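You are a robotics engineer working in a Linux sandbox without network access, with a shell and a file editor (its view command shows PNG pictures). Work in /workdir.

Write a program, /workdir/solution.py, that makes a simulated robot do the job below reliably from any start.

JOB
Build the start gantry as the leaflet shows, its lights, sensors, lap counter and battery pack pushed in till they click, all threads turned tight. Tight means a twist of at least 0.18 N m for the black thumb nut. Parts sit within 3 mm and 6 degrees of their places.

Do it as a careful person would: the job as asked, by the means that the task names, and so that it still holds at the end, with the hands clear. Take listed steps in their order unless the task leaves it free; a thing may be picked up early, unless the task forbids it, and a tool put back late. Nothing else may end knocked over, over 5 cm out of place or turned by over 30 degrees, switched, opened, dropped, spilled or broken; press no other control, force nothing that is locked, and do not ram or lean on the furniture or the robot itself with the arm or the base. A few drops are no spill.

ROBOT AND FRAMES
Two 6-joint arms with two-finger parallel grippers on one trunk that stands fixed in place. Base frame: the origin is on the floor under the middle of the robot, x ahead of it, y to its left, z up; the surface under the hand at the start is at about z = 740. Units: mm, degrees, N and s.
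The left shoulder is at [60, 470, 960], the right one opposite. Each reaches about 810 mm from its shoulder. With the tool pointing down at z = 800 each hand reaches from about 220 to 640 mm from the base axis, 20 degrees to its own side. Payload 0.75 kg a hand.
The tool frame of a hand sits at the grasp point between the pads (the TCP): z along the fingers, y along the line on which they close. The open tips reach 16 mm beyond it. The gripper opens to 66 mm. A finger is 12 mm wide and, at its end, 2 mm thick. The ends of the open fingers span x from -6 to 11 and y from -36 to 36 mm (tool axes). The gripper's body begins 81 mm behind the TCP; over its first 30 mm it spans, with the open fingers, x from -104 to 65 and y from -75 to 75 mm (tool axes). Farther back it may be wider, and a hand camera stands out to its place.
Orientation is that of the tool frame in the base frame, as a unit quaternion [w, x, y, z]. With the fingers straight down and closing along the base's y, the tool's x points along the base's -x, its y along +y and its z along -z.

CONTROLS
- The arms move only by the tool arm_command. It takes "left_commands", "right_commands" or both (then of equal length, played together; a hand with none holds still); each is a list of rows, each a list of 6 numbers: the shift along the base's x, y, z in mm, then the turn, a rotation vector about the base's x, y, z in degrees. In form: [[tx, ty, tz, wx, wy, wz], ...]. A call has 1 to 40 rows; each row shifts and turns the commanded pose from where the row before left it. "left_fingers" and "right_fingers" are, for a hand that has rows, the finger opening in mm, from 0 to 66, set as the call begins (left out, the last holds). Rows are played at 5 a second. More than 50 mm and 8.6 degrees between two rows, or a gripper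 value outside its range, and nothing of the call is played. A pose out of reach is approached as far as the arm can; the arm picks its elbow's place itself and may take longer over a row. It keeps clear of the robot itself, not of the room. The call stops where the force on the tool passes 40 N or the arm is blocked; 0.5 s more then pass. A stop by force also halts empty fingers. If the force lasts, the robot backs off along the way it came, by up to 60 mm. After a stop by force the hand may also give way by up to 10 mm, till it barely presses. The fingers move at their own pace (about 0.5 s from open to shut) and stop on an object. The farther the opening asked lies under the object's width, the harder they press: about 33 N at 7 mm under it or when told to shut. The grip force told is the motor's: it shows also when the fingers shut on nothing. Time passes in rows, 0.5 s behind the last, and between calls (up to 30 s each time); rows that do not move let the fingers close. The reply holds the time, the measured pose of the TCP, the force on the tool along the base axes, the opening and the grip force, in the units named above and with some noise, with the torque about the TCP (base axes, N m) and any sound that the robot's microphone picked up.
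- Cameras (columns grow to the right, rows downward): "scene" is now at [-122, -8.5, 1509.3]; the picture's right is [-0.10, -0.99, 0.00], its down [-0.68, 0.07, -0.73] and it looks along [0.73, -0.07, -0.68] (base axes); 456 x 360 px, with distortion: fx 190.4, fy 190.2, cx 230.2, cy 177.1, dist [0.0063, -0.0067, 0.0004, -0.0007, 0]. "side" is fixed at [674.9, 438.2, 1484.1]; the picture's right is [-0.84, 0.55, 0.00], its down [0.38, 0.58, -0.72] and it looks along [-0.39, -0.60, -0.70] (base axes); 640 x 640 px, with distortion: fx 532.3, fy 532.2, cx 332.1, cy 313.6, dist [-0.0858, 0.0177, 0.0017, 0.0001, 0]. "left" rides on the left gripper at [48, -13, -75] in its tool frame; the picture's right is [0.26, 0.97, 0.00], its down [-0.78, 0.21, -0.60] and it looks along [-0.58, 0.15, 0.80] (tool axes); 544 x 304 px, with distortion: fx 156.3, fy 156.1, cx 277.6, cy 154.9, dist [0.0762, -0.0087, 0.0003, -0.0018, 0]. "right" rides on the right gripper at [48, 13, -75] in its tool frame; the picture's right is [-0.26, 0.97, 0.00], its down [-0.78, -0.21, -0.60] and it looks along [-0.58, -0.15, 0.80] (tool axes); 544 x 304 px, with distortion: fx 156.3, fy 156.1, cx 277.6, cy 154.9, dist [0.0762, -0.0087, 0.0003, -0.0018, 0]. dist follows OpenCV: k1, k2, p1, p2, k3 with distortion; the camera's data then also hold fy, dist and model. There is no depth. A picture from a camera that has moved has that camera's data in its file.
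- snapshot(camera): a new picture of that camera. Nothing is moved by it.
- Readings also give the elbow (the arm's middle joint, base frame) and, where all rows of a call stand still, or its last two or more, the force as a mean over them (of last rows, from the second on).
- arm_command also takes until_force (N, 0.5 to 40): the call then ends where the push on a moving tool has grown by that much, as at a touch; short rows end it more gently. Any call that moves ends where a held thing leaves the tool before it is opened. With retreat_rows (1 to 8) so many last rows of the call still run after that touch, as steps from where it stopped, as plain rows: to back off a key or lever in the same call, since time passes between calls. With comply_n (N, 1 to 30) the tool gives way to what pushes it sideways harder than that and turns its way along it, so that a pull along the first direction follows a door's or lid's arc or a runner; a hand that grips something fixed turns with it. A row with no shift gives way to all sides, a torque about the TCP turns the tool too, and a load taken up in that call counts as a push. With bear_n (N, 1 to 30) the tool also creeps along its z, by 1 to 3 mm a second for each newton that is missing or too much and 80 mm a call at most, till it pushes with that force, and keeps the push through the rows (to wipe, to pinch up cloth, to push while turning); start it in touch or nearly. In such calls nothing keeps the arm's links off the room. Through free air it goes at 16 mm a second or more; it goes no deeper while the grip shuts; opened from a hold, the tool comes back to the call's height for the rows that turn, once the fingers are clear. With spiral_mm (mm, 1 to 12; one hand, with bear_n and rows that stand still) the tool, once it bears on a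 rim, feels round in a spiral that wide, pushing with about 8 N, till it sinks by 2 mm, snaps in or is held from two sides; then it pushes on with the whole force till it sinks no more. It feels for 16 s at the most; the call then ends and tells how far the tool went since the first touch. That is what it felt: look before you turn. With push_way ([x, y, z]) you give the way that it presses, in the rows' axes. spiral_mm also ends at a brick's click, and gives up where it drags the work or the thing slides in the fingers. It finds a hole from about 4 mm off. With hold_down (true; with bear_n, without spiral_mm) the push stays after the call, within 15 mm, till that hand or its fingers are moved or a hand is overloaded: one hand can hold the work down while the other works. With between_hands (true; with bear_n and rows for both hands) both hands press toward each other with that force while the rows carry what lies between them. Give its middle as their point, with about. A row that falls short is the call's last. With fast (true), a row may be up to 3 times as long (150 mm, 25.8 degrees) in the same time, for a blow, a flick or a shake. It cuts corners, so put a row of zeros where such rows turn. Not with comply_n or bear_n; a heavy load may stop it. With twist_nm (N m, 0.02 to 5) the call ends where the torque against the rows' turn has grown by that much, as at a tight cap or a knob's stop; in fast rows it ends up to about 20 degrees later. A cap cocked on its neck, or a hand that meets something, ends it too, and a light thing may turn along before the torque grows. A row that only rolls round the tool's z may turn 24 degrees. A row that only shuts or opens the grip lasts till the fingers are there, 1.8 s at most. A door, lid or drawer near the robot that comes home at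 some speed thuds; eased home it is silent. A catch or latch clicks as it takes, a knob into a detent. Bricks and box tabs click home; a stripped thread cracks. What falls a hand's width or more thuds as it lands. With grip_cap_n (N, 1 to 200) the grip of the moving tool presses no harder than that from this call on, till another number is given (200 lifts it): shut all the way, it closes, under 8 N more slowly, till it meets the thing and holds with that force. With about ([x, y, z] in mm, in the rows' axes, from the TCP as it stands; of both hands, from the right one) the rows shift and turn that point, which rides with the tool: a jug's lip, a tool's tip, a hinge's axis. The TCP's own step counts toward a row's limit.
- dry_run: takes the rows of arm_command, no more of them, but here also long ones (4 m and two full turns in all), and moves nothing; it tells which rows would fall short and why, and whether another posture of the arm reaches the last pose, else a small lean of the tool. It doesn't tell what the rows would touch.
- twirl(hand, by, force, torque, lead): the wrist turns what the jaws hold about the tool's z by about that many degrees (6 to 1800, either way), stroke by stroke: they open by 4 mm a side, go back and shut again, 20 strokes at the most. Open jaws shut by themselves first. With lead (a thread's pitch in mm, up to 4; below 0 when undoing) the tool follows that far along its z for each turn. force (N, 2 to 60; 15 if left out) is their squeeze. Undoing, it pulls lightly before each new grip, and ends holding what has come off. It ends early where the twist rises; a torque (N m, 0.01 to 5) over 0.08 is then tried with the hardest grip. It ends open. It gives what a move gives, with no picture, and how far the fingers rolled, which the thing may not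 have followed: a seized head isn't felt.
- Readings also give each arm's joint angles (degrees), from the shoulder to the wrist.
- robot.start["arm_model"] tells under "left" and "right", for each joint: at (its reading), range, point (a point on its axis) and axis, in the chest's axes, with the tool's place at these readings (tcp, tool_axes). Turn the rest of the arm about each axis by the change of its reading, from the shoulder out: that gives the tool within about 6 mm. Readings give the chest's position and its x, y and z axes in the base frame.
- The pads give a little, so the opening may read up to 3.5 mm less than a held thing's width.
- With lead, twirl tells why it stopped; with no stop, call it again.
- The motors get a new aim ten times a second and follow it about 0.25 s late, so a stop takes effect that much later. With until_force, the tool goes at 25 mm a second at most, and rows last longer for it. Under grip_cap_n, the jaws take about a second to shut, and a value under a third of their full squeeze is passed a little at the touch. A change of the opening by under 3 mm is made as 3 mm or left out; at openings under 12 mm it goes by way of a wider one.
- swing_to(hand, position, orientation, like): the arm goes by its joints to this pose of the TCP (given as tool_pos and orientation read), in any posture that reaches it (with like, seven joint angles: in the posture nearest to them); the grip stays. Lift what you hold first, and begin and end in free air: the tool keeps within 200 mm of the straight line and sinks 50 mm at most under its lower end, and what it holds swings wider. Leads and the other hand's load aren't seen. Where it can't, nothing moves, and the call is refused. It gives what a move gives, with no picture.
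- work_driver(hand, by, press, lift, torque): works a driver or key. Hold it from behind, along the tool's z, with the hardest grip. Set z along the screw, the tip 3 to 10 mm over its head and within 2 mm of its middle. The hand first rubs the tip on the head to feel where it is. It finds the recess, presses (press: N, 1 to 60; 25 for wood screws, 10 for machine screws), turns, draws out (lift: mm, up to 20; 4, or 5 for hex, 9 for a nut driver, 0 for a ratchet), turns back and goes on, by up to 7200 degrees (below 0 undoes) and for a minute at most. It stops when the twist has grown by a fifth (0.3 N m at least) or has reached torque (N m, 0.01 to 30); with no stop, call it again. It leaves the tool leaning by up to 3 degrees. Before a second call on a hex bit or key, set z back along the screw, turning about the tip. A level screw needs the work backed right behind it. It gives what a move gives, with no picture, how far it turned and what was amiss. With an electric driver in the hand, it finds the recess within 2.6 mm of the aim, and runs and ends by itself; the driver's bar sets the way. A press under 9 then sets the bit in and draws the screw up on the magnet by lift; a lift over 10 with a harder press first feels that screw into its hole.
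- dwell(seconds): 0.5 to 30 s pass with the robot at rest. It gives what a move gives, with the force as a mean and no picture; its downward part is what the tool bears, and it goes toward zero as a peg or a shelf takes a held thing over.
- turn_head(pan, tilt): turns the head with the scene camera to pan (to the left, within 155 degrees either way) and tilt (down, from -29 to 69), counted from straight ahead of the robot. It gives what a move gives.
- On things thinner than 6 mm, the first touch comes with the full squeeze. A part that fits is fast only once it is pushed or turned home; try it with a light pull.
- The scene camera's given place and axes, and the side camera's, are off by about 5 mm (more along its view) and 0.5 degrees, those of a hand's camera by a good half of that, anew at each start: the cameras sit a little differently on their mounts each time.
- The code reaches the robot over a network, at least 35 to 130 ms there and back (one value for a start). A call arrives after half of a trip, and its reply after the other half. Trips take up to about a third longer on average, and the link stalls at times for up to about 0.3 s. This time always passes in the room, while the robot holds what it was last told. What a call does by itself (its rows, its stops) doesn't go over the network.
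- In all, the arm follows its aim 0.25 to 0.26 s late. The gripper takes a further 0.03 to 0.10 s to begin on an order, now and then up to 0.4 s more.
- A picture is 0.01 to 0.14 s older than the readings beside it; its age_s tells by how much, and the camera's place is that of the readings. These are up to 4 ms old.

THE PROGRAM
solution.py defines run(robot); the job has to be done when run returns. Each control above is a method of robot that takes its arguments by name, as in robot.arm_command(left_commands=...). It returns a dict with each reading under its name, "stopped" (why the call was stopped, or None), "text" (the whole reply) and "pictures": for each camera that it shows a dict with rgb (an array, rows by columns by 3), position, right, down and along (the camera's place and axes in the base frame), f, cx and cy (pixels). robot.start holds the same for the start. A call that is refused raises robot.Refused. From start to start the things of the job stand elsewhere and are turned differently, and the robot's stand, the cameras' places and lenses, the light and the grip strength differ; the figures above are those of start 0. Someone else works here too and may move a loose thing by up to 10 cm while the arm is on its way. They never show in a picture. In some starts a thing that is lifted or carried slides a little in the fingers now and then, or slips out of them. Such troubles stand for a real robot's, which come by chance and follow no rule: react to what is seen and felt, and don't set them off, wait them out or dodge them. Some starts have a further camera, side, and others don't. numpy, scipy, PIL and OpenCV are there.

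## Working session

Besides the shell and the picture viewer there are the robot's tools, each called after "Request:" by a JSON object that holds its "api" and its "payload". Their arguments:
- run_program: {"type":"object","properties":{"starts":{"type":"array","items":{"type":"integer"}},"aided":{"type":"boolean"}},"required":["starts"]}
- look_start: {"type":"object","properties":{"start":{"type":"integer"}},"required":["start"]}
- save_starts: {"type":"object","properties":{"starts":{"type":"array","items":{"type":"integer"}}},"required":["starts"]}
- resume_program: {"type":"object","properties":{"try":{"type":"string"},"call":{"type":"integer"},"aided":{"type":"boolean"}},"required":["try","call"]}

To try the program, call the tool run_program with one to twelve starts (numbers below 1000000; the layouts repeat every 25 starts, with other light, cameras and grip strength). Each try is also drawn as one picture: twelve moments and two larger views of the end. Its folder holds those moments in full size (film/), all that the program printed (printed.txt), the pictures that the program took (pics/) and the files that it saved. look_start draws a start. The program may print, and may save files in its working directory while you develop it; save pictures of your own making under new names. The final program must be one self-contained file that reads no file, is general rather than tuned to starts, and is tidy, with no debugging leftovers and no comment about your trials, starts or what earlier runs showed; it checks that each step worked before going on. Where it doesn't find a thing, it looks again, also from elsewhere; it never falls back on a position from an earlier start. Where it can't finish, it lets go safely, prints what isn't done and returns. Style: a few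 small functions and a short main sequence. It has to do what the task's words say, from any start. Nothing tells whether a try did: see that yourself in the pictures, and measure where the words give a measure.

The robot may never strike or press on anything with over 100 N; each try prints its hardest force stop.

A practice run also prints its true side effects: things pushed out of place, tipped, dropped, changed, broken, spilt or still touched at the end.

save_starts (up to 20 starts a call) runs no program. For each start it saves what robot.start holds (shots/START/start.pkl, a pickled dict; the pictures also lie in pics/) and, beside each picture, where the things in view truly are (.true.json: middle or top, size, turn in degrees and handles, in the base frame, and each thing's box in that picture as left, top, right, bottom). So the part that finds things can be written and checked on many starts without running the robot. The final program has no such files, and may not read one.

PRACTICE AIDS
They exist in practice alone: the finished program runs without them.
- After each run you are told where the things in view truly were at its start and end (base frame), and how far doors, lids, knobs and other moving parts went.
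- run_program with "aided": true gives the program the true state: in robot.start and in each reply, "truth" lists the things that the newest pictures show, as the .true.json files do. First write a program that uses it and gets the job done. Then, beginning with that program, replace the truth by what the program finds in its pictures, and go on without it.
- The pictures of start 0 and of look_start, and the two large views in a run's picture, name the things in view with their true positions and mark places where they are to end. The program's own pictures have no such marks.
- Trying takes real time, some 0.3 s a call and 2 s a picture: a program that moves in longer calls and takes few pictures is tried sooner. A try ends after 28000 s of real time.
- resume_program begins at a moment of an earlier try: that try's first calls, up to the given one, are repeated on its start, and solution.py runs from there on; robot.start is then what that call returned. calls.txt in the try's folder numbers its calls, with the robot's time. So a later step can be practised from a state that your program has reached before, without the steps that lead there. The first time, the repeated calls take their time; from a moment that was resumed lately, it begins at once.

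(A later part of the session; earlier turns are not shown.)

```bash
cd /workdir/dev; cat src/h_find.py src/i_plan.py
```

```text
# ---------------------------------------------------------------- finding the parts

SURE = 0.8  # the quality from which a pose is trusted


def fit(world, things, views, frame, spread, reaches=(4, 3, 2), others=()):
    """The motion that lays the things' edges on the pictures' (spread about the frame), and how well they agree."""
    others = world.things(*things) + list(others)
    backdrops = [seen_by(view, others) + view.fingers for view in views]

    def motion(x):
        return frame @ pose(x[:3], rot(x[3:])) @ inv(frame)

    def arrange(x):
        moved = [(thing.shape, motion(x) @ thing.T) for thing in things]
        return [seen_by(view, moved) + backdrop for view, backdrop in zip(views, backdrops)]

    x, _, counts = fit_edges(views, arrange, range(len(things)), spread, reaches, 2.0)
    return motion(x), counts.prod(1).sum() / (counts[:, 0].sum() + 8)


def resting(shape, turns, places):
    """Poses with these turns and their origins over these places, let down on the table."""
    lowest = (shape.points @ turns.swapaxes(-1, -2))[..., 2].min(-1)
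    return pose(places * [1, 1, 0] + np.multiply.outer(TABLE - lowest, Z), turns)


def guesses(sort, place, aloft, count=2500):
    """Random poses in which a part lies or stands with a spot of its colour over the place, or at it if aloft."""
    rng, own = np.random.default_rng(0), np.flatnonzero(sort.shape.colours == sort.colour)
    turns = np.array([align(up, Z) for up, _ in sort.rests])[rng.integers(len(sort.rests), size=count)]
    turns, dots = rot(np.outer(rng.uniform(0, 360, count), Z)) @ turns, rng.choice(own, count)
    shown = (turns[:, 2] * sort.shape.normals[dots]).sum(1) > 0.3
    turns, places = turns[shown], (place - (turns @ sort.shape.dots[dots, :, None])[..., 0])[shown]
    return pose(places, turns) if aloft else resting(sort.shape, turns, places)


def gatherings(world, sort, views, places, pixels):
    """Those of a grid of places where the pictures agree on a small patch of the sort's colour, the best first."""
    votes = np.array([cv2.remap(view.evidence[sort.colour], at, None, cv2.INTER_NEAREST) for view, at in zip(views, pixels)])
    ayes, noes = (np.maximum(s * votes, 0).sum(0, np.float32).reshape(places.shape[:3]) for s in (1, -1))
    votes = 100 * (ayes - 0.3 * noes) / (ayes + noes + 100)
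    votes = cv2.GaussianBlur(votes, (0, 0), 1) - 1.7 * cv2.GaussianBlur(np.maximum(votes, 0), (0, 0), 6)
    behind, aside, _ = np.moveaxis(apply(inv(world.leaflet.T), places), -1, 0)
    votes[((behind > -5) & (np.abs(aside) < 220)) | ((places[..., 2] > TABLE + 60) & (sort is not POSTS))] = 0
    votes[((places < world.bounds[0] + [-45, 25, 0]) | (places > world.bounds[1] - 25))[..., :2].any(-1)] = 0
    found = []
    while len(found) < 4 * sort.count and votes.max() > 3:
        found.append(places.reshape(-1, 3)[votes.argmax()])
        votes[np.linalg.norm((places[:, :, 0] - found[-1])[..., :2], axis=-1) < 22] = 0
    return found


def clearest(views, place, count):
    """The views that show a place from nearest."""
    views = [view for view in views if view.inside(view.project(place), 8)
             and np.isinf(cast(view.fingers, unit(apply(inv(view.camera), [place])))[0][0])]
    return sorted(views, key=lambda view: np.linalg.norm(view.camera[:3, 3] - place))[:count]


def propped(world, part, T):
    """Whether a part at this pose may rest on something other than the table."""
    props = [(thing.shape, thing.T) for thing in (world.holder, world.base)]
    props += [(other.shape, other.T) for other in world.parts if other.sort is BEAMS and other is not part and other.T is not None]
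    feet = apply(T, part.shape.dots[::8]) * [1, 1, 0] + (TABLE + 2) * Z
    return crowding(feet[None], np.zeros(len(feet)), props, 2.0)[0] > 0


def polish(world, part, T, views, sway=6):
    """A pose near T that fits the pictures' edges, and how well it does."""
    sort, middle, known, results = part.sort, apply(T, part.shape.middle), part.T, []
    if len(sort.spins) > 4 and angle(T[:3, 2], Z) % 170 > 10:
        T = T @ sort.spins[(T @ sort.spins)[:, 2, 0].argmax()]
    ups = np.array([T[:3, :3] @ up for up, _ in sort.rests])
    turns = [align(up, Z) @ T[:3, :3] for up in ups if up[2] > ups[:, 2].max() - 0.04]
    free = propped(world, part, T)
    for part.T in [T] if free else [resting(part.shape, turn, middle - turn @ part.shape.middle) for turn in turns]:
        motion, agreement = fit(world, [part], views, pose(middle), [3, 3, 3, sway, sway, 6] if free else [3, 3, 1, 0.6, 0.6, 6])
        afloat = abs(apply(motion @ part.T, part.shape.points)[:, 2].min() - TABLE)
        results.append((motion @ part.T, agreement - 0.04 * max(afloat - 1.5, 0) * (not free)))
    part.T = known
    return max(results, key=lambda result: result[1])


def appraise(world, part, results, views):
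    """The qualities of (pose, agreement of its edges) pairs, their colours counted in."""
    scores, seen = np.hstack([match(part.shape, T[None], views, 1, world.things(part) + [(part.shape, T)]) for T, _ in results])
    return np.array([agreement for _, agreement in results]) + 0.5 * scores / (seen.max() + 20)


def alike(sort, poses, T):
    """Which of the poses are turned much as T is."""
    return (poses[:, :3, 2] @ T[:3, 2] > 0.8) & ((poses[:, :3, 0] @ T[:3, 0] > 0.9) | (len(sort.spins) > 1))


def oddness(sort, poses):
    return sort.habit * (poses[:, 2, :3] @ sort.rests[0][0] < 0.9)


def flips(sort, T):
    """The poses in which a part would show much the same patch of its colour as at T."""
    patch = sort.shape.dots[sort.shape.colours == sort.colour]
    centre, axes = pose((patch.min(0) + patch.max(0)) / 2), [Z] if sort is BEAMS else [X, Y, Z] if len(sort.spins) == 1 else [X]
    return T @ centre @ pose(R=rot(180 * np.array(axes))) @ inv(centre)


def locate(world, part, place, views):
    """The quality of the pose that best explains the pictures with the part's colour about here, that pose, and whether
    it is beyond doubt."""
    sort, views = part.sort, clearest(views, place, 4)
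    if not views:
        return 0, None, False
    poses, spread = guesses(sort, place, False), [4, 4, 0, 0, 0, 8]
    if propped(world, part, poses[0]) and sort not in (BEAMS, POSTS):
        poses, spread = np.vstack([poses, guesses(sort, place, True)]), [4, 4, 4, 10, 10, 10]
    scores, starts = match(part.shape, poses, views, 3)[0], []
    scores -= 2 * scores.max() * oddness(sort, poses)
    while len(starts) < 5 and np.isfinite(scores.max()):
        starts.append(poses[scores.argmax()])
        scores[alike(sort, poses, starts[-1])] = -np.inf
    results = [polish(world, part, T, views) for T in climb(part.shape, np.array(starts), views, spread, 8, 16)]
    best = results[appraise(world, part, results, views).argmax()][0]
    results += [polish(world, part, T, views) for T in flips(sort, best)]
    poses = np.array([T for T, _ in results])
    qualities = appraise(world, part, results, views) - oddness(sort, poses)
    quality, T = qualities.max(), poses[qualities.argmax()]
    rivals = qualities[~alike(sort, poses, T)]
    NOTE('    locate', sort.name, len(views), qualities, rivals)
    clear = (rivals < quality - 2.2 / part.shape.radius).all() and len(views) > 1 + 2 * propped(world, part, T)
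    return quality, T, clear and quality > SURE


def search(world, parts, views, low, high):
    """Give the parts the poses that the pictures show between two corners. Returns those missing or in doubt."""
    for part in parts:
        part.T, part.quality = None, 0
    places = grid(np.arange(low[0], high[0], 4), np.arange(low[1], high[1], 4), TABLE + np.array([12, 19, 29, 41, 82]))
    pixels, doubtful = [np.float32(view.project(places)).reshape(len(places), -1, 2) for view in views], []
    for sort in [sort for sort in SORTS if any(part.sort is sort for part in parts)]:
        sought, found = [part for part in parts if part.sort is sort], []
        for view in views:
            view.explain(seen_by(view, world.things()) + view.fingers)
        for place in gatherings(world, sort, views, places, pixels):
            if sum(quality > SURE for quality, *_ in found) < len(sought):
                found.append(locate(world, sought[0], place, views))
        NOTE('  found', sort.name, [(round(float(q), 2), int(sure), *apply(T, sort.shape.middle).round().astype(int).tolist()) for q, T, sure in found if T is not None])
        for quality, T, sure in sorted(found, key=lambda entry: -entry[0]):
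            if sought and quality > 0.4 and all(np.linalg.norm(part.middle - apply(T, sort.shape.middle)) > 16
                                                for part in world.parts if part.T is not None):
                part = sought.pop()
                part.T, part.quality = T, quality
                doubtful += [part] * (not sure)
        doubtful += sought
    return doubtful


def find(world, parts, near=None):
    """Find the parts: round the place `near` first, then all over the table, with closer looks where there is doubt."""
    views = []
    for turn in range(near is None, 4):
        if turn:
            views += survey(world, views)
            if turn == 1 and near is None:
                place_fixtures(world, views)
            low, high = world.bounds - [[45], [0]]
        else:
            for offset in [0, 70 * Y, -70 * Y]:
                views += filter(None, [look_at(world, near * [1, 1, 0] + TABLE * Z + offset, 210, 65, views)])
            low, high = near - 150, near + 150
        parts = search(world, parts, views, low, high)
        for _ in range(3):
            places = [part.middle for part in parts if part.T is not None]
            closer = list(filter(None, [look_at(world, place, 150, 50, clearest(views, place, 3)) for place in places]))
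            if closer:
                views += closer
                parts = search(world, parts, views, low, high)
        parts = [part for part in parts if part.quality < (0.7 if turn < 2 else 0.4)]
        if not parts:
            return
    raise Trouble('not found: ' + ', '.join(part.sort.name for part in parts))


def place_fixtures(world, views):
    """Fit the holder and the leaflet to the hands' pictures."""
    for thing in (world.holder, world.leaflet):
        near = clearest(views, thing.T[:3, 3] + 20 * Z, 5)
        motion, agreement = fit(world, [thing], near, pose(thing.T[:3, 3]), [10, 15, 0.3, 0.1, 0.1, 3], (12, 6, 3))
        if agreement > 0.35:
            thing.T = motion @ thing.T


def find_base(world):
    """Find the base again after it has been shifted."""
    views, steps = [], np.random.default_rng(0).uniform(-1, 1, (1500, 6)) * [110, 110, 0, 0, 0, 25]
    while len(views) < 3:
        views += filter(None, [look_at(world, world.base.T[:3, 3], 280, 60, views)])
        poses = nudged(world.base.T, steps)
        poses = poses[np.argsort(-match(BLURRED_BASE, poses, views, 4)[0])[:5]]
        world.move_base(climb(BLURRED_BASE, poses, views, [8, 8, 0, 0, 0, 3], 12)[0])
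        motion, agreement = fit(world, [world.base], views, world.base.T, [6, 6, 1, 0.3, 0.3, 2], (6, 4, 2))
        NOTE('  base', agreement, world.base.T[:3, 3])
        if agreement > 0.5 or not views:
            break
    if agreement < 0.5:
        raise Lost(world.base)
    world.move_base(motion @ world.base.T)


# ---------------------------------------------------------------- planning the grasps

SLACK = 9.0    # how much wider than a part the fingers open
REGRASP = 3.0  # the cost of setting a part down and taking it anew
DEPOTS = [(300, 0), (390, 0), (300, 110), (300, -110), (330, 240), (450, 260), (300, -230), (330, -500), (500, -300)]


def grasps(sort):
    """The ways to hold a part: its poses in the tool's frame, the widths held, and their costs."""
    options = []
    for point, axis, width, cost in sort.holds:
        for sign, swing, depth in grid([1, -1], np.arange(0, 360, 15), [3, 7, 13]).reshape(-1, 3):
            y, z = sign * axis, rot(swing * axis) @ np.cross(axis, np.roll(axis.round(), 1))
            tool = pose(point, np.column_stack([np.cross(y, z), y, z])) @ pose(depth * Z - TIPS)
            options.append((inv(tool), width, cost + 0.012 * (13 - depth) ** 2))
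    grips, widths, costs = map(np.array, zip(*options))
    free = crowding(hand_at(inv(grips), widths + SLACK), HAND[:, 3], [(sort.shape, pose())], 1) < 1
    return grips[free], widths[free], costs[free]


def raised(tools, height):
    """The tools moved up as steeply as fingers on both sides of a part allow."""
    return shifted(tools, height * unit(Z - tools[..., :3, 1] * tools[..., 2:3, 1]))


def effort(arm, tools, openings, things=None):
    """The cost of bringing the tool down to each pose. Without the things it is a quick estimate."""
    costs, shape = np.full(tools.shape[:-2], np.inf), tools.shape[:-2]
    fair = (tools[..., 2, 2] < -0.15) & (np.abs(tools[..., 2, 1]) < (0.65 if things else 0.14))
    tools, openings = tools[fair], np.broadcast_to(openings, shape)[fair]
    if not len(tools):
        return costs
    q, sights = arm.flaws.joints(tools), unit(tools[:, :3, :3] @ arm.flaws.mount[:3, 3])
    cost = strain(q) + 2 * (1 + tools[:, 2, 2]) + 1.5 * (1 - sights[:, 2]) + 10 * tools[:, 2, 1] ** 2
    floor = pinch((tools[:, 2, :3] @ HAND[:, :3].T + tools[:, 2, 3:] - HAND[:, 3]).min(1) - TABLE, 5)
    if things:
        cost[floor > BLOCKED] = np.inf
        for height in (0, 12, 26, 45):
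            left = np.flatnonzero(cost < 3 * BLOCKED)
            if len(left):
                q = arm.flaws.joints(raised(tools[left], height))
                cost[left] += strain(q) / 4 + risk(arm, np.nan_to_num(q), openings[left], things, 5) * (0.4 if height else 1)
        for failure in arm.world.failures:
            cost += 3 * np.exp(-((difference(tools, failure) / 25) ** 2).sum(1))
    costs[fair] = cost if things else cost + floor + 0.7
    return costs


def placements(world, part):
    """Poses in which the part may be set down on free bits of the table, and their costs."""
    sort, things = part.sort, world.things(part) + world.room[:-1] + [(TRUNK, pose())]
    low, high = world.bounds
    spots = grid(np.arange(low[0] + 40, high[0] - 60, 12), np.arange(low[1] + 60, high[1] - 60, 12), TABLE + 5).reshape(-1, 3)
    behind, aside, _ = apply(inv(world.leaflet.T), spots).T
    spots = spots[(behind < 0) | (np.abs(aside) > 230)]
    narrow = crowding(spots[:, None], np.full(1, 18.0), things, 70)
    spots = [spots[np.argmin(narrow + (np.linalg.norm(spots[:, :2] - depot, axis=1) / 110) ** 2)] for depot in DEPOTS]
    poses, costs = [], []
    for up, cost in sort.rests:
        for k, spot in enumerate(spots * int(cost < NEVER)):
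            turns = rot(np.outer(np.arange(0, 360 / len(sort.spins) if abs(up[2]) == 1 else 360, 45) + 15 * (k % 3), Z)) @ align(up, Z)
            poses += list(resting(part.shape, turns, spot - turns @ part.shape.middle))
            costs += [cost] * len(turns)
    dots = apply(np.array(poses), part.shape.dots[::6])
    return np.array(poses), REGRASP + np.array(costs) + 4 * crowding(dots, np.zeros(dots.shape[1]), things, 18)


def plan(world, part, goal):
    """The first move on the cheapest way that brings the part to the goal, directly or by way of the table.

    Returns the whole cost, the arm, the grip, the width held, and where to set the part down (None for the goal).
    """
    sort, things = part.sort, world.obstacles(part)
    grips, widths, wear = grasps(sort)
    carrier = [arm for arm in world.arms if arm.held]
    for arm in carrier:
        grips, widths, wear = np.vstack([grips, arm.grip[None]]), np.r_[widths, arm.width + 1], np.r_[wear, 0]

    def rate(T, things=None):
        tools = (T @ sort.spins)[:, None] @ inv(grips)
        return np.concatenate([effort(arm, tools, widths + SLACK, things).min(0) + wear / 2 for arm in world.arms])

    last = rate(goal, things)
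    if carrier:
        first = np.full(len(last), np.inf)
        first[(world.arms.index(carrier[0]) + 1) * len(grips) - 1] = 0
    else:
        first = rate(part.T, things)
    cost, grasp, target = (first + last).min(), (first + last).argmin(), None
    if cost > first.min() + last.min() + REGRASP + 2 or min(first[grasp], last[grasp]) < last[grasp] > BLOCKED:
        poses, fees = placements(world, part)
        stops, exact = np.array([rate(T) for T in poses]), set()
        while True:
            route, cost = cheapest(first, stops, fees, last)
            unsure = {stop for _, stop in route[:-1]} - exact
            if not unsure or np.isinf(cost):
                break
            for stop in unsure:
                stops[stop] = rate(poses[stop], things)
            exact |= unsure
        grasp, target = route[0][0], poses[route[0][1]] if route[1:] else None
    return cost, world.arms[grasp // len(grips)], grips[grasp % len(grips)], widths[grasp % len(grips)], target


def cheapest(first, stops, fees, last):
    """The cheapest chain of (grasp, stop) pairs, given each grasp's cost at the start, at each stop and at the goal."""
    rests = [last]
    for _ in range(3):
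        values = fees + (stops + rests[-1]).min(1)
        rests.append((stops + values[:, None]).min(0))
    count = int(np.argmin([(first + rest).min() for rest in rests]))
    route, grasp = [], (first + rests[count]).argmin()
    cost = (first + rests[count])[grasp]
    for rest in rests[:count][::-1]:
        stop = (stops[:, grasp] + fees + (stops + rest).min(1)).argmin()
        route.append((grasp, stop))
        grasp = (stops[stop] + rest).argmin()
    return route + [(grasp, None)], cost
```

```bash
cd /workdir/dev; cat src/a_geom.py src/b_shapes.py src/c_models.py
```

```text
import re
from contextlib import suppress

import cv2
import numpy as np
from scipy.optimize import least_squares
from scipy.spatial import ConvexHull
from scipy.spatial.transform import Rotation

# ---------------------------------------------------------------- geometry
# A pose is a 4x4 matrix, or a stack of them; lengths are in mm and angles in degrees.

X, Y, Z = np.eye(3)


def unit(v):
    return np.asarray(v, float) / (np.linalg.norm(v, axis=-1, keepdims=True) + 1e-12)


def rot(vector):
    return Rotation.from_rotvec(np.array(vector, float), degrees=True).as_matrix()


def grid(*ranges):
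    return np.stack(np.meshgrid(*ranges, indexing='ij'), -1).astype(float)


def rotvec(R):
    return Rotation.from_matrix(np.array(R[..., :3, :3])).as_rotvec(degrees=True)


def angle(a, b):
    return float(np.degrees(np.arccos(np.clip(unit(a) @ unit(b), -1, 1))))


def wrap(a, period=360.0):
    return (a + period / 2) % period - period / 2


def heading(v):
    return float(np.degrees(np.arctan2(v[1], v[0])))


def level(azimuth):
    return rot(azimuth * Z) @ X


def align(a, b):
    """The shortest turn that takes direction a to direction b."""
    return rot(unit(np.cross(a, b) + 1e-6 * Y) * angle(a, b))


def pose(p=(0, 0, 0), R=np.eye(3)):
    T = np.zeros(np.broadcast_shapes(np.shape(p)[:-1], np.shape(R)[:-2]) + (4, 4))
    T[..., :3, :3], T[..., :3, 3], T[..., 3, 3] = R, p, 1
    return T


def inv(T):
    return np.linalg.inv(T)


def apply(T, points):
    return np.asarray(points) @ T[..., :3, :3].swapaxes(-1, -2) + (T[:, None, :3, 3] if T.ndim > 2 else T[:3, 3])


def shifted(T, shift):
    return pose(T[..., :3, 3] + shift, T[..., :3, :3])


def nudged(T, step):
    """T shifted by step[:3] and turned by step[3:] about its own origin, in the outer axes."""
    return pose(T[..., :3, 3] + step[..., :3], rot(step[..., 3:]) @ T[..., :3, :3])


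def difference(A, B):
    """The step that nudges B onto A."""
    return np.concatenate([A[..., :3, 3] - B[..., :3, 3], rotvec(A[..., :3, :3] @ B[..., :3, :3].swapaxes(-1, -2))], -1)


# ---------------------------------------------------------------- shapes
# Every thing is a list of convex solids of one colour each.

# name: typical red, green and blue; hue and its tolerance; the ranges of saturation and of brightness
COLOURS = dict(table=((118, 148, 118), 120, 40, (0.11, 0.42), (45, 400)),
               mirror=((105, 125, 105), 0, 200, (-1, 2), (-99, 400)),
               plate=((82, 82, 82), 0, 200, (-1, 0.17), (50, 135)),
               white=((215, 213, 195), 20, 200, (-1, 0.17), (140, 400)),
               steel=((165, 160, 145), 45, 55, (-1, 0.3), (75, 400)),
               black=((32, 32, 32), 0, 200, (-1, 0.45), (-99, 72)),
               coal=((40, 42, 41), 0, 200, (-1, 2), (-99, 130)),
               pit=((35, 32, 28), 0, 200, (-1, 2), (-99, 85)),
               hand=((25, 25, 22), 0, 200, (-1, 2), (-99, 50)),
               red=((165, 42, 33), 2, 12, (0.45, 2), (35, 400)),
               orange=((205, 110, 40), 23, 8, (0.64, 2), (50, 400)),
               wood=((150, 115, 68), 35, 10, (0.33, 0.7), (40, 400)),
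               yellow=((200, 165, 35), 48, 10, (0.5, 2), (50, 400)),
               olive=((75, 88, 62), 85, 35, (0.15, 0.5), (30, 150)),
               green=((38, 135, 58), 133, 25, (0.46, 2), (30, 400)),
               blue=((42, 80, 150), 218, 22, (0.35, 2), (35, 400)),
               purple=((85, 42, 115), 275, 30, (0.28, 2), (25, 400)))
CODE = {name: i for i, name in enumerate(COLOURS)}
PALETTE = np.array([entry[0] for entry in COLOURS.values()], float)


class Solid:
    """A convex body. With `face` it is a print on a surface that looks that way."""

    def __init__(self, points, colour, face=None, traced=True):
        points = np.asarray(points, float)
        if face is not None:
            points = np.vstack([points, points - 0.02 * np.asarray(face)])
        hull = ConvexHull(points)
        planes = hull.equations
        self.points, self.colour, self.flat = points[hull.vertices], CODE[colour], face is not None
        self.planes = planes[np.unique(planes.round(4) + 0.0, axis=0, return_index=True)[1]]
        self.middle = (points.min(0) + points.max(0)) / 2
        self.radius = np.linalg.norm(points - self.middle, axis=1).max()
        self.half, self.round = points.max(0) - self.middle, len(points) > 40
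        self.facets = np.concatenate([points[hull.simplices], planes[:, None, :3]], 1)
        self.edges = []
        for i, neighbours in enumerate(hull.neighbors if traced else []):
            for k, j in enumerate(neighbours):
                n, m = planes[i, :3], planes[j, :3]
                if i < j and n @ m < 0.9999 and (face is None or max(n @ face, m @ face) > 0.99):
                    ends = points[np.delete(hull.simplices[i], k)]
                    self.edges.append(np.vstack([ends, n, m] if face is None else [ends, face, face]))

    def height(self, points):
        """About how far points lie outside the solid."""
        return (points @ self.planes[:, :3].T + self.planes[:, 3]).max(-1)

    def distance(self, points):
        """How far points lie outside the box or the upright cylinder round the solid."""
        offsets = np.abs(points - self.middle)
        if self.round:
            offsets[:, :2] = np.hypot(offsets[:, :1], offsets[:, 1:2]) * [1, 0] - [0, 1e3]
        offsets -= self.half
        return np.linalg.norm(np.maximum(offsets, 0), axis=1) + np.minimum(offsets.max(1), 0)

    def entry(self, origin, rays):
        """How far each unit ray goes till it enters the solid."""
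        slope = rays @ self.planes[:, :3].T
        t = -(self.planes[:, :3] @ origin + self.planes[:, 3]) / np.where(slope == 0, 1e-12, slope)
        first, last = np.where(slope < 0, t, 0).max(1), np.where(slope >= 0, t, np.inf).min(1)
        return np.where((first <= last) & (last > 0), first, np.inf)


class Shape:
    def __init__(self, *solids, dots=500):
        self.solids = solids
        self.edges = np.array([e for s in solids for e in s.edges]).reshape(-1, 4, 3)
        self.owner = np.array([i for i, s in enumerate(solids) for _ in s.edges], int)
        self.points = np.vstack([s.points for s in solids])
        self.middle = (self.points.min(0) + self.points.max(0)) / 2
        self.radius = np.linalg.norm(self.points - self.middle, axis=1).max()
        self.scatter(dots)

    def scatter(self, count):
        """Spread dots evenly over the outer surface, each with its normal and colour."""
        a, b, c, normals = np.vstack([s.facets for s in self.solids]).transpose(1, 0, 2)
        owners = np.array([i for i, s in enumerate(self.solids) for _ in s.facets])
        areas = np.linalg.norm(np.cross(b - a, c - a), axis=1) / 2
        self.dot_area, k = areas.sum() / count, np.arange(count) + 0.5
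        i = np.searchsorted(np.cumsum(areas), k * self.dot_area)
        u, v = np.sqrt((np.cumsum(areas)[i] - k * self.dot_area) / areas[i])[:, None], (k * 0.618034 % 1)[:, None]
        dots = a[i] + u * ((b - a)[i] + v * (c - b)[i])
        lifted = dots + np.multiply.outer([0.05, 0.1, 0.15, 0.2], normals[i]) - 0.01 * normals[i]
        bare = np.all([(s.height(lifted) > 0).all(0) | (owners[i] == j) for j, s in enumerate(self.solids)], 0)
        self.dots, self.normals = dots[bare], normals[i][bare]
        self.colours = np.array([s.colour for s in self.solids])[owners[i][bare]]


def box(xs, ys, zs, colour, **options):
    return Solid([(x, y, z) for x in np.atleast_1d(xs) for y in np.atleast_1d(ys) for z in np.atleast_1d(zs)],
                 colour, **options)


def bevelled(xs, ys, zs, bevel, colour):
    corners = grid(xs, ys, zs).reshape(-1, 3)
    return Solid(np.vstack([corners - bevel * np.sign(corners - corners.mean(0)) * (1 - axis) for axis in (X, Y, Z)]), colour)


def lathe(profile, colour, x=0.0, y=0.0, **options):
    turns = np.radians(np.arange(7.5, 360, 15))
    return Solid([(x + 1.005 * r * np.cos(a), y + 1.005 * r * np.sin(a), z) for r, z in profile for a in turns],
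                 colour, **options)


def span(middle, width):
    return middle - width / 2, middle + width / 2


# ---------------------------------------------------------------- the things
# A thing's frame lies at the middle of its foot, with the axes that it has in the finished gantry.

TABLE, PLATE = 740.0, 6.0


def socket(x, y, outer, inner, top, colour):
    (a, b), (c, d), (e, f), (g, h) = span(x, outer[0]), span(y, outer[1]), span(x, inner[0]), span(y, inner[1])
    return [box(xs, ys, (PLATE, top), colour)
            for xs, ys in [((a, e), (c, d)), ((f, b), (c, d)), ((e, f), (c, g)), ((e, f), (h, d))]]


def base_shape(squares):
    solids = [box(span(0, 110), span(0, 350), (0, PLATE), 'plate'),
              box((9.5, 39.5), span(0, 239), PLATE + 0.2, 'black' if squares else 'mirror', face=Z)]
    solids += [box(span(14.5 + 10 * i, 10), span(9.955 * (11.5 - j), 9.955), PLATE + 0.25, 'white', face=Z)
               for i in range(3) for j in range(24) if squares and (i + j) % 2 == 0]
    solids += [box((-54.3, 2.3), span(y, 3.2), PLATE + 0.1, 'white', face=Z) for y in (-108, 0, 108)]
    solids += [] if squares else [box(span(0, 140), span(0, 380), 0, 'table', face=Z)]
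    solids += socket(-33, 140, (22.8, 46.8), (8.8, 32.8), 16.5, 'black')
    solids += socket(-33, -148, (26.3, 35.3), (18.3, 27.3), 21.8, 'black')
    for y in (-150, 150):
        solids += socket(25, y, (33.1, 33.1), (22.8, 22.8), 25.6, 'red')
    return Shape(*solids, dots=1200)


def post_shape():
    groove = box(11.05, span(0, 3.8), (24, 78), 'pit', face=X)
    return Shape(box(span(0, 22), span(0, 22), (0, 80), 'mirror'), box(span(0, 22), span(0, 22), 80.05, 'steel', face=Z),
                 lathe([(3, 80), (3, 106)], 'steel'),
                 *[Solid(groove.points @ rot(a * Z).T, 'pit', face=level(a)) for a in (0, 90, 180, 270)], dots=900)


def beam_shape():
    rings = [(88, 'blue', 12.3, 6.3), (40, 'red', 9.4, 3.2), (0, 'yellow', 9.4, 3.2), (-40, 'green', 9.4, 3.2),
             (-88, 'blue', 12.3, 6.3)]
    return Shape(box(span(0, 32), span(0, 332), (0, 16), 'white'),
                 *[lathe([(outer, 16.05)], colour, y=y, face=Z) for y, colour, outer, _ in rings],
                 *[lathe([(inner, 16.1)], 'pit', y=y, face=Z) for y, _, _, inner in rings],
                 *[lathe([(3.3, 16.1)], 'pit', y=y, face=Z) for y in (-150, 150)], dots=1500)


def light_shape(colour):
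    dome = [(11, 22)] + [(11 * np.cos(a), 36 + 8 * np.sin(a)) for a in np.radians([0, 20, 40, 60, 78])]
    return Shape(lathe([(1.2, 0), (3, 3), (3, 13)], 'steel'), lathe([(12, 13), (12, 22)], 'black'), lathe(dome, colour))


def finger_shape(side):
    tip = [(-2.2, 0, 16.5), (-2.2, 1.2, 16.5), (8.1, 0, 16.5), (8.1, 1.2, 16.5), (19.1, 4.4, -35.5), (19.1, 21.2, -35.5),
           (-25.9, 6, -54.5), (-25.9, 20, -54.5)]
    root = [(x, y, z) for x, z in [(19.1, -35.5), (23, -44.5), (28, -49.5), (30.5, -56), (28, -62), (-10, -62), (-10, -55)]
            for y in (7, 24)]
    return Shape(Solid(np.multiply(tip, [1, side, 1]), 'hand'), Solid(np.multiply(root, [1, side, 1]), 'hand', traced=False))


BASE, BLURRED_BASE, POST, BEAM = base_shape(True), base_shape(False), post_shape(), beam_shape()
LIGHTS = {colour: light_shape(colour) for colour in ('red', 'yellow', 'green')}
NUT = Shape(lathe([(8, 0), (8, 4.5)], 'coal'), lathe([(12.8, 4.5), (12.8, 14)], 'coal'))
SENSOR = Shape(lathe([(4.5, 0), (6, 1.5), (6, 22)], 'black'), lathe([(10, 22), (10, 35), (9, 37.2), (7, 38)], 'blue'),
               lathe([(3.5, 38.3)], 'white', face=Z))
COUNTER = Shape(box(span(0, 8), span(0, 31), (0, 10), 'black'), bevelled(span(0, 18), span(0, 54), (10, 46), 0.75, 'orange'),
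                box(-9.05, span(0, 50), (19, 44), 'olive', face=-X))
BATTERY = Shape(bevelled(span(0, 17.5), span(0, 26.5), (0, 48), 0.8, 'purple'),
                box(-8.8, span(0, 23), (18.5, 45), 'yellow', face=-X))
HOLDER = Shape(box((-78, 21), span(0, 138), (0, 24), 'wood'), box((21, 77), span(0, 138), (0, 4), 'wood'),
               box(span(54, 20), span(25, 46), (4, 16), 'wood'), box(span(54, 9), span(25, 34), 16.05, 'pit', face=Z),
               *[lathe([(4.2, 24.05)], 'pit', -54, y, face=Z) for y in (-45.5, 0, 45.5)],
               *[lathe([(6.7, 24.05)], 'pit', -4, y, face=Z) for y in (-26, 26)])
EASEL = pose(R=rot(27 * Y))
LEAFLET = Shape(*[box((0, 3), (y, y + 105), (z, z + 99), 'white') for y in range(-210, 210, 105) for z in (0, 99, 198)])
FINGERS = {side: finger_shape(side) for side in (-1, 1)}
TIPS = np.array([2.8, 0, 16.5])  # between the ends of the fingers, in the tool's frame


class Sort:
    """What the parts of one kind share.

    colour is the one to look for; fold is the symmetry about z; rests are the directions that may point up, each with
    the cost of setting the part down so; the first of them is likelier by `habit`; holds are (point, closing axis,
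    width, cost) for the fingers.
    """

    def __init__(self, name, count, shape, colour, fold, rests, holds, habit=0.04):
        self.name, self.count, self.shape, self.colour = name, count, shape, CODE[colour]
        self.spins = pose(R=rot(np.outer(np.arange(fold) * 360 / fold, Z)))
        self.rests, self.holds, self.habit = rests, holds, habit


NEVER = np.inf
BEAMS = Sort('beam', 1, BEAM, 'yellow', 1, [(Z, 0)],
             [((0, y, 10), rot(tilt * Y) @ X, 32, abs(y) / 25 + abs(tilt) / 8) for y in (-20, 0, 20) for tilt in (-12, 0, 12)])
COUNTERS = Sort('lap counter', 1, COUNTER, 'orange', 1, [(X, 0), (-X, 0), (Y, 1), (-Y, 1), (-Z, 0.5), (Z, 2.5)],
                [((0, 0, 30), Y, 54, 0), ((0, 0, 23), Z, 46, 0.5), *[((0, y, 31), X, 18, 1) for y in (-14, 0, 14)]])
BATTERIES = Sort('battery pack', 1, BATTERY, 'purple', 1, [(-X, 0), (X, 0), (Y, 0.2), (-Y, 0.2), (Z, 0.7), (-Z, 0.7)],
                 [((0, 0, 24), Y, 26.5, 0), ((0, 0, 35), Y, 26.5, 0), ((0, 0, 33), X, 17.5, 0), ((0, 0, 24), Z, 48, 0.5)])
LAMPS = [Sort(colour + ' light', 1, shape, colour, 24, [(rot(4 * Y) @ X, 0.5), (Z, NEVER)],
              [((0, 0, 30), Y, 22, 0), ((0, 0, 22), Z, 44, 0.5)]) for colour, shape in LIGHTS.items()]
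SENSORS = Sort('lane sensor', 2, SENSOR, 'blue', 24, [(X, 0.5), (rot(-11 * Y) @ X, NEVER), (-Z, NEVER), (Z, NEVER)],
               [((0, 0, 31), Y, 20, 0), ((0, 0, 19), Z, 38, 0.5)])
POSTS = Sort('post', 2, POST, 'steel', 4, [(Z, 0), (X, 0)], [((0, 0, 64), Y, 22, 0)])
NUTS = Sort('thumb nut', 2, NUT, 'coal', 24, [(Z, 0), (-Z, 0), (X, 1), (rot(44 * Y) @ Z, NEVER)], [((0, 0, 9.5), Y, 26, 0)],
            habit=0.22)
SORTS = [BEAMS, COUNTERS, BATTERIES, *LAMPS, SENSORS, POSTS, NUTS]
```

```bash
cd /workdir/dev; cat src/d_vision.py; cat seg.sh; cat cmds.py tr.py ov.py res.sh ed.py
```

```text
# ---------------------------------------------------------------- pictures and fitting

GAMMA = 1.35


class View:
    """A picture with its lens and the pose of its camera."""

    def __init__(self, picture, camera=None):
        self.rgb = np.asarray(picture['rgb'], np.float32)
        self.focal = np.array([picture['f'], picture.get('fy', picture['f'])])
        self.centre = np.array([picture['cx'], picture['cy']])
        self.lens = np.array(picture.get('dist', np.zeros(5)), float)
        axes = np.column_stack([picture['right'], picture['down'], picture['along']])
        self.given = pose(picture['position'], Rotation.from_matrix(axes).as_matrix())
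        self.camera = self.given if camera is None else camera
        self.size = np.array(self.rgb.shape[1::-1])

    def pixels(self, points):
        """Pixels of points given in the camera's frame."""
        depth = np.maximum(points[..., 2], 1e-3)
        x, y = points[..., 0] / depth, points[..., 1] / depth
        k1, k2, p1, p2, k3 = self.lens
        r2 = np.minimum(x * x + y * y, 5.0)
        gain = 1 + r2 * (k1 + r2 * (k2 + r2 * k3))
        bent = [x * gain + 2 * p1 * x * y + p2 * (r2 + 2 * np.minimum(x * x, 5)),
                y * gain + 2 * p2 * x * y + p1 * (r2 + 2 * np.minimum(y * y, 5))]
        return np.where(points[..., 2:] > 1, np.stack(bent, -1) * self.focal + self.centre, -1e4)

    def project(self, points):
        return self.pixels(apply(inv(self.camera), points))

    def rays(self, pixels):
        """Unit rays through pixels, in the camera's frame."""
        goal = (np.asarray(pixels, float) - self.centre) / self.focal
        flat = goal.copy()
        for _ in range(8):
            ahead = np.concatenate([flat, np.ones_like(flat[..., :1])], -1)
            flat += 0.85 * (goal - (self.pixels(10 * ahead) - self.centre) / self.focal)
        return unit(np.concatenate([flat, np.ones_like(flat[..., :1])], -1))

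    def on_plane(self, pixels, z):
        rays = self.rays(pixels) @ self.camera[:3, :3].T
        return self.camera[:3, 3] + rays * (z - self.camera[2, 3]) / np.minimum(rays[..., 2:], -1e-3)

    def inside(self, pixels, margin=2):
        return ((pixels >= margin) & (pixels <= self.size - 1 - margin)).all(-1)

    def sample(self, pixels, image=None):
        grid = pixels.astype(np.float32)
        return cv2.remap(self.rgb if image is None else image, grid[..., 0], grid[..., 1], cv2.INTER_CUBIC,
                         borderMode=cv2.BORDER_REPLICATE)

    def balance(self, table):
        """Take out the colour cast, so that the points `table` have the table's colour, and class the pixels."""
        pixels = self.project(table)
        seen = self.sample(pixels[self.inside(pixels)][None])[0]
        seen = seen[(seen[:, 1] > 1.04 * np.maximum(seen[:, 0], seen[:, 2])) & (seen[:, 1] > 60)]
        if len(seen) > 10:
            self.rgb *= (PALETTE[CODE['table']] / np.median(seen, 0)).astype(np.float32)
        hue, saturation, brightness = cv2.split(cv2.cvtColor(cv2.GaussianBlur(self.rgb, (0, 0), 0.6), cv2.COLOR_RGB2HSV))

        def within(values, low, high, softness):
            return np.clip(np.minimum(values - low, high - values) / softness + 0.5, 0, 1)

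        pale, richness = within(saturation, -1, 0.135, 0.04), saturation * np.maximum(brightness / 170, 1)
        self.likeness = np.array([200 * np.maximum(within(wrap(hue - middle), -width, width, 6), pale)
                                  * within(richness if rich[1] > 1 else saturation, *rich, 0.08)
                                  * within(brightness, *bright, 24) - 100
                                  for _, middle, width, rich, bright in COLOURS.values()], np.int8)
        self.likeness[CODE['mirror']] = np.maximum(np.minimum(self.likeness[CODE['table']], 0), self.likeness[CODE['steel']]) // 3
        self.likeness[CODE['coal']] = np.minimum(self.likeness[CODE['coal']], 200 * within(saturation * brightness, -9, 14, 5) - 100)
        backdrop = self.likeness[[CODE['table'], CODE['wood']]].max(0).clip(0) * (brightness > 60)
        self.likeness[CODE['red']:] = np.maximum(self.likeness[CODE['red']:], -25 - 0.75 * backdrop)
        self.explain([])

    def explain(self, things):
        """Rate each pixel for each colour from -100 to 100; with 0 where known things hide it or account for it."""
        self.evidence = self.likeness.copy()
        for shape, T in things:
            masks = {}
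            for solid in shape.solids:
                pixels = self.pixels(apply(T, solid.points))
                if (pixels > -1e4).all():
                    mask = masks.setdefault(solid.colour, np.zeros(self.rgb.shape[:2], np.uint8))
                    cv2.fillConvexPoly(mask, cv2.convexHull(pixels.round().astype(np.int32)), 1)
            for colour, mask in masks.items():
                mask = cv2.dilate(mask, np.ones((3, 3), np.uint8))
                for image in self.evidence[:CODE['red']] if colour < CODE['red'] else self.evidence[colour:colour + 1]:
                    image[(mask > 0) & (image > 0)] = 0
                if colour == CODE['hand']:
                    self.evidence[:, mask > 0] = 0


def seen_by(view, things):
    return [(shape, inv(view.camera) @ T) for shape, T in things]


def match(shape, poses, views, stride=1, screens=()):
    """For each pose: the evidence for the shape's colours where it would appear, and how much of it was seen.

    What lies behind the things `screens` is left out.
    """
    score, seen = np.zeros((2, len(poses)))
    for view in views:
        T = (inv(view.camera) @ poses).astype(np.float32)
        points = apply(T, np.float32(shape.dots[::stride]))
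        facing = -np.einsum('nmk,nmk->nm', np.float32(shape.normals[::stride]) @ T[:, :3, :3].swapaxes(1, 2), points)
        n, m = np.nonzero(facing > 0)
        points = points[n, m]
        pixels = view.pixels(points)
        areas = stride * shape.dot_area * view.focal[0] ** 2 * facing[n, m] / np.linalg.norm(points, axis=1) ** 3
        u, v = np.clip(pixels + 0.5, 0, view.size - 1).astype(int).T
        values = 0.01 * view.evidence[shape.colours[stride * m], v, u] * view.inside(pixels, 0)
        if screens:
            values *= cast(seen_by(view, screens), unit(points))[0] > np.linalg.norm(points, axis=1) - 3
        score += np.bincount(n, areas * values, len(poses))
        seen += np.bincount(n, areas * np.abs(values), len(poses))
    return score, seen


def climb(shape, poses, views, spread, rounds=9, brood=24):
    """Improve each pose by random steps about the shape's middle, of shrinking size. Returns the best first."""
    centre, rng = pose(shape.middle), np.random.default_rng(0)
    poses = poses @ centre
    for size in np.geomspace(1, 0.15, rounds):
        steps = rng.normal(size=(len(poses), brood, 6)) * size * np.asarray(spread)
        steps[:, 0] = 0
        trials = nudged(np.repeat(poses, brood, 0), steps.reshape(-1, 6))
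        scores = match(shape, trials @ inv(centre), views)[0].reshape(-1, brood)
        poses = trials.reshape(-1, brood, 4, 4)[np.arange(len(poses)), scores.argmax(1)]
    return poses[np.argsort(-scores.max(1))] @ inv(centre)


def cast(things, rays):
    """For camera rays and (shape, pose in the camera's frame) pairs: depth, thing, solid and colour hit first."""
    depth = np.full(len(rays), np.inf)
    hit = np.tile([-1, -1, CODE['table']], (len(rays), 1))
    for i, (shape, T) in enumerate(things):
        origin, local = inv(T)[:3, 3], rays @ T[:3, :3]

        def passing(body, among):
            offset = body.middle - origin
            return among[offset @ offset - (local[among] @ offset) ** 2 < body.radius ** 2]

        near = passing(shape, np.arange(len(rays)))
        for j, solid in enumerate(shape.solids if len(near) else []):
            index = passing(solid, near)
            t = solid.entry(origin, local[index])
            nearer = t < depth[index]
            depth[index[nearer]], hit[index[nearer]] = t[nearer], (i, j, solid.colour)
    return depth, hit[:, 0], hit[:, 1], hit[:, 2]


def outline(view, things, which, spacing):
    """Visible points on the colour edges of things[which]: model points, pixels, normals and pairs of colours."""
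    shape, T = things[which]
    a, b, n, m = shape.edges.transpose(1, 0, 2)
    sight = inv(T)[:3, 3] - a
    front, other = (n * sight).sum(1) > 0, (m * sight).sum(1) > 0
    sharp = ((n * m).sum(1) < 0.6) | (n == m).all(1)
    shown = (front != other) | (front & sharp)
    a, b, owner = a[shown], b[shown], shape.owner[shown]
    ends = apply(T, a), apply(T, b)
    length = np.linalg.norm(unit(ends[0]) - unit(ends[1]), axis=1) * view.focal[0]
    marks = np.arange(spacing / 2, length.sum(), spacing)
    i = np.searchsorted(np.cumsum(length), marks)
    points = b[i] + (a - b)[i] * ((np.cumsum(length)[i] - marks) / length[i])[:, None]
    seen = apply(T, points)
    pixels = view.pixels(seen)
    normals = unit(view.pixels(apply(T, points + 0.05 * unit(b - a)[i])) - pixels) @ [[0, 1], [-1, 0]]
    good = view.inside(pixels, 3)
    points, seen, pixels, normals, owner = points[good], seen[good], pixels[good], normals[good], owner[i][good]
    sides = [cast(things, view.rays(pixels + s * normals)) for s in (-1.0, 1.0)]
    own = [(thing == which) & (solid == owner) for _, thing, solid, _ in sides]
    hidden = [~o & (s[0] < np.linalg.norm(seen, axis=1) - 3) & ((s[1] != which) | (s[3] == CODE['hand']))
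              for o, s in zip(own, sides)]
    colours = PALETTE[np.column_stack([side[3] for side in sides])]
    good = (own[0] != own[1]) & ~hidden[0] & ~hidden[1] & (np.linalg.norm(colours[:, 1] - colours[:, 0], axis=1) > 40)
    return points[good], pixels[good], normals[good], colours[good]


def tint(rgb):
    return rgb / np.maximum(rgb.sum(-1, keepdims=True), 90)


def find_edges(view, pixels, normals, colours, reach):
    """Along each normal, the three places most like the step between the colours, and how like it they are."""
    s = np.arange(-reach - 1.0, reach + 1.01, 0.5)
    lines = pixels[:, None] + s[:, None] * normals[:, None]
    aside = 0.7 * normals[:, None, ::-1] * [1, -1]
    profile = (view.sample(lines - aside) + view.sample(lines) + view.sample(lines + aside)) / 3
    mean = np.maximum(profile.mean(1, keepdims=True), 25)
    profile = mean * (np.maximum(profile, 0) / mean) ** GAMMA / GAMMA
    steps, change = np.diff(colours, axis=1), profile[:, 2:] - profile[:, :-2]
    tones, shift = np.diff(tint(colours), axis=1), tint(profile[:, 2:]) - tint(profile[:, :-2])
    contrast = np.linalg.norm(tones, axis=2)
    tinted = (unit(shift) * unit(tones)).sum(2) * np.minimum(np.linalg.norm(shift, axis=2) / (0.15 * contrast + 1e-9), 1)
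    likeness = np.maximum((unit(change) * unit(steps)).sum(2), tinted * (contrast > 0.13))
    rise = np.linalg.norm(change, axis=2) * likeness
    strength = np.minimum(rise / (0.2 * np.linalg.norm(steps, axis=2)), 1 + rise / 300) * np.maximum(likeness, 0) ** 3
    before, here, after = rise[:, :-2], rise[:, 1:-1], rise[:, 2:]
    strength = np.where((here >= before) & (here > after) & (here > 5), strength[:, 1:-1], 0)
    places = s[2:-2] + 0.25 * (before - after) / np.minimum(before - 2 * here + after, -1e-6)
    best = np.argsort(-strength, axis=1)[:, :3]
    return np.take_along_axis(places, best, 1), np.take_along_axis(strength, best, 1)


def fit_edges(views, arrange, fitted, spread, reaches=(6, 3, 2), spacing=2.5, noise=0.7):
    """Find the parameters x (prior: 0 +- spread) for which the things' edges lie on the pictures' edges.

    arrange(x) gives, for each view, (shape, pose in the camera's frame) pairs; `fitted` says which are traced.
    Returns x, its covariance, and for each traced thing the number of edge points and the share that agree.
    """
    spread = np.asarray(spread, float)
    x, information = np.zeros(len(spread)), np.diag(spread ** -2.0)
    counts = np.zeros((len(fitted), 2))
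    for reach in reaches:
        scenes, data = arrange(x), []
        for v, view in enumerate(views):
            for k, which in enumerate(fitted):
                points, pixels, normals, colours = outline(view, scenes[v], which, spacing)
                if len(points):
                    data.append((v, k, points, pixels, normals, *find_edges(view, pixels, normals, colours, reach)))
        if not data:
            break

        def offsets(x):
            scenes = arrange(x)
            return np.concatenate([((views[v].pixels(apply(scenes[v][fitted[k]][1], points)) - pixels) * normals).sum(1)
                                   for v, k, points, pixels, normals, *_ in data])

        places, strengths = (np.vstack([d[i] for d in data]) for i in (5, 6))
        start, origin = x.copy(), offsets(x)
        J = np.column_stack([(offsets(x + 0.01 * s * e) - origin) / (0.01 * s) for s, e in zip(spread, np.eye(len(x)))])
        for width in np.r_[np.geomspace(reach, 0.7, 8), 0.7, 0.7]:
            misses = places - (origin + J @ (x - start))[:, None]
            weights = strengths / (1 + (misses / width) ** 2) ** 2
            best = np.arange(len(misses)), weights.argmax(1)
            miss, weight = misses[best], weights[best] / noise ** 2
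            information = J.T @ (J * weight[:, None]) + np.diag(spread ** -2.0)
            x = x + np.linalg.solve(information, J.T @ (weight * miss) - x / spread ** 2)
        agree = (np.abs(miss) < 0.9) & (strengths[best] > 0.25)
        owner = np.concatenate([np.full(len(d[2]), d[1]) for d in data])
        counts = np.array([[(owner == k).sum(), agree[owner == k].sum() / max((owner == k).sum(), 1)]
                           for k in range(len(fitted))])
    return x, np.linalg.inv(information), counts
#!/bin/bash
# seg.sh RUN k : the notes of step k (between checkpoints k-1 and k)
awk -v k=$2 '/^CHECKPOINT/{n=$2+1; if($2==k) print; next} (n+0)==k' /workdir/runs/$1/notes.txt
import pickle,sys,numpy as np
np.set_printoptions(precision=2,suppress=True,linewidth=200)
L=pickle.load(open(f'/workdir/runs/{sys.argv[1]}/log.pkl','rb'));a,b=map(int,sys.argv[2:4])
for e in L:
    if e['kind']=='cmd' and a<=e['call']<=b: print(e['call'],e['t'],e['arm'][0],e['n'],e['by'][-3:],'w',e['w'],'F',e['F'],'M',e['M'],'stop' if e['stop'] else '',e['k'],e['q'].round(1))
import pickle,sys
L=pickle.load(open(f'/workdir/runs/{sys.argv[1]}/log.pkl','rb'));S=[e for e in L if e['kind']=='snap']
for i in range(int(sys.argv[3]),int(sys.argv[4])+1):
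    t=S[i]['truth'] or [];t=t if isinstance(t,list) else t.get('things',t)
    print(i,S[i]['tag'],[{k:v for k,v in x.items() if k not in('box','name','handles')} for x in t if any(s in x['name'] for s in sys.argv[2].split(','))])
"""ov.py RUN k idx... : overlays of the snaps (negative k: no overlay)"""
exec(open("fake.py").read())
import sys
run=sys.argv[1];k=float(sys.argv[2]);L=load(run);S=snaps(L);n=int(run.split('start')[1])
if len(sys.argv)<4: print([(i,e['tag'],e['cam'][0]) for i,e in enumerate(S)]);sys.exit()
def NOTE(*a): pass
ims=[]
for i in map(int,sys.argv[3:]):
    e=S[i];w=restore(Fake(n%25),e['state']);v=reload_view(w,e);a=w.arms[e['cam']=='right'];th=[]
    if a.held: check_grip(a,v);th=[(a.held.shape,a.held.T)]
    if e['tag'] in('take_aim','slide_in','tighten'):
        try: B=sight_gantry(a,v,apply(inv(w.base.T),a.tool[:3,3]-20*Z))
        except Trouble: B=w.base.T
        w.base.T=B
        for p in w.parts:
            if p.seat is not None: p.T=B@p.seat
    sc=seen_by(v,th+w.things())+v.fingers;K=abs(k)
    ims.append(draw(v,sc,range(len(sc)) if k>0 else [],K,(190,50,370,220) if K>3.5 else (90,0,454,304) if K>2 else None,2.5))
mont(ims,3 if K>3.5 else 2,'../v/a.png',labels=sys.argv[3:])
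#!/bin/bash
# res.sh RUN K [last] : builds a program that goes on from checkpoint K
cat > /tmp/zr.py <<F
def main(robot):
    w=restore(robot,pickle.load(open('/workdir/runs/$1/state_$2.pkl','rb')))
    del STEPS[${3:-12}:]
    job(w,$2)
F
./build.sh z0.py z2.py /tmp/zr.py; grep "CHECKPOINT $2 " /workdir/runs/$1/notes.txt
def sub(f,a,b,n=1):
    s=open('/workdir/dev/src/'+f).read();assert s.count(a)>=1,(f,a);open('/workdir/dev/src/'+f,'w').write(s.replace(a,b) if n==0 else s.replace(a,b,n))
def between(f,a,b,new):
    s=open('/workdir/dev/src/'+f).read();i=s.index(a);j=s.index(b,i+1) if b else len(s);open('/workdir/dev/src/'+f,'w').write(s[:i]+new+s[j:])
```

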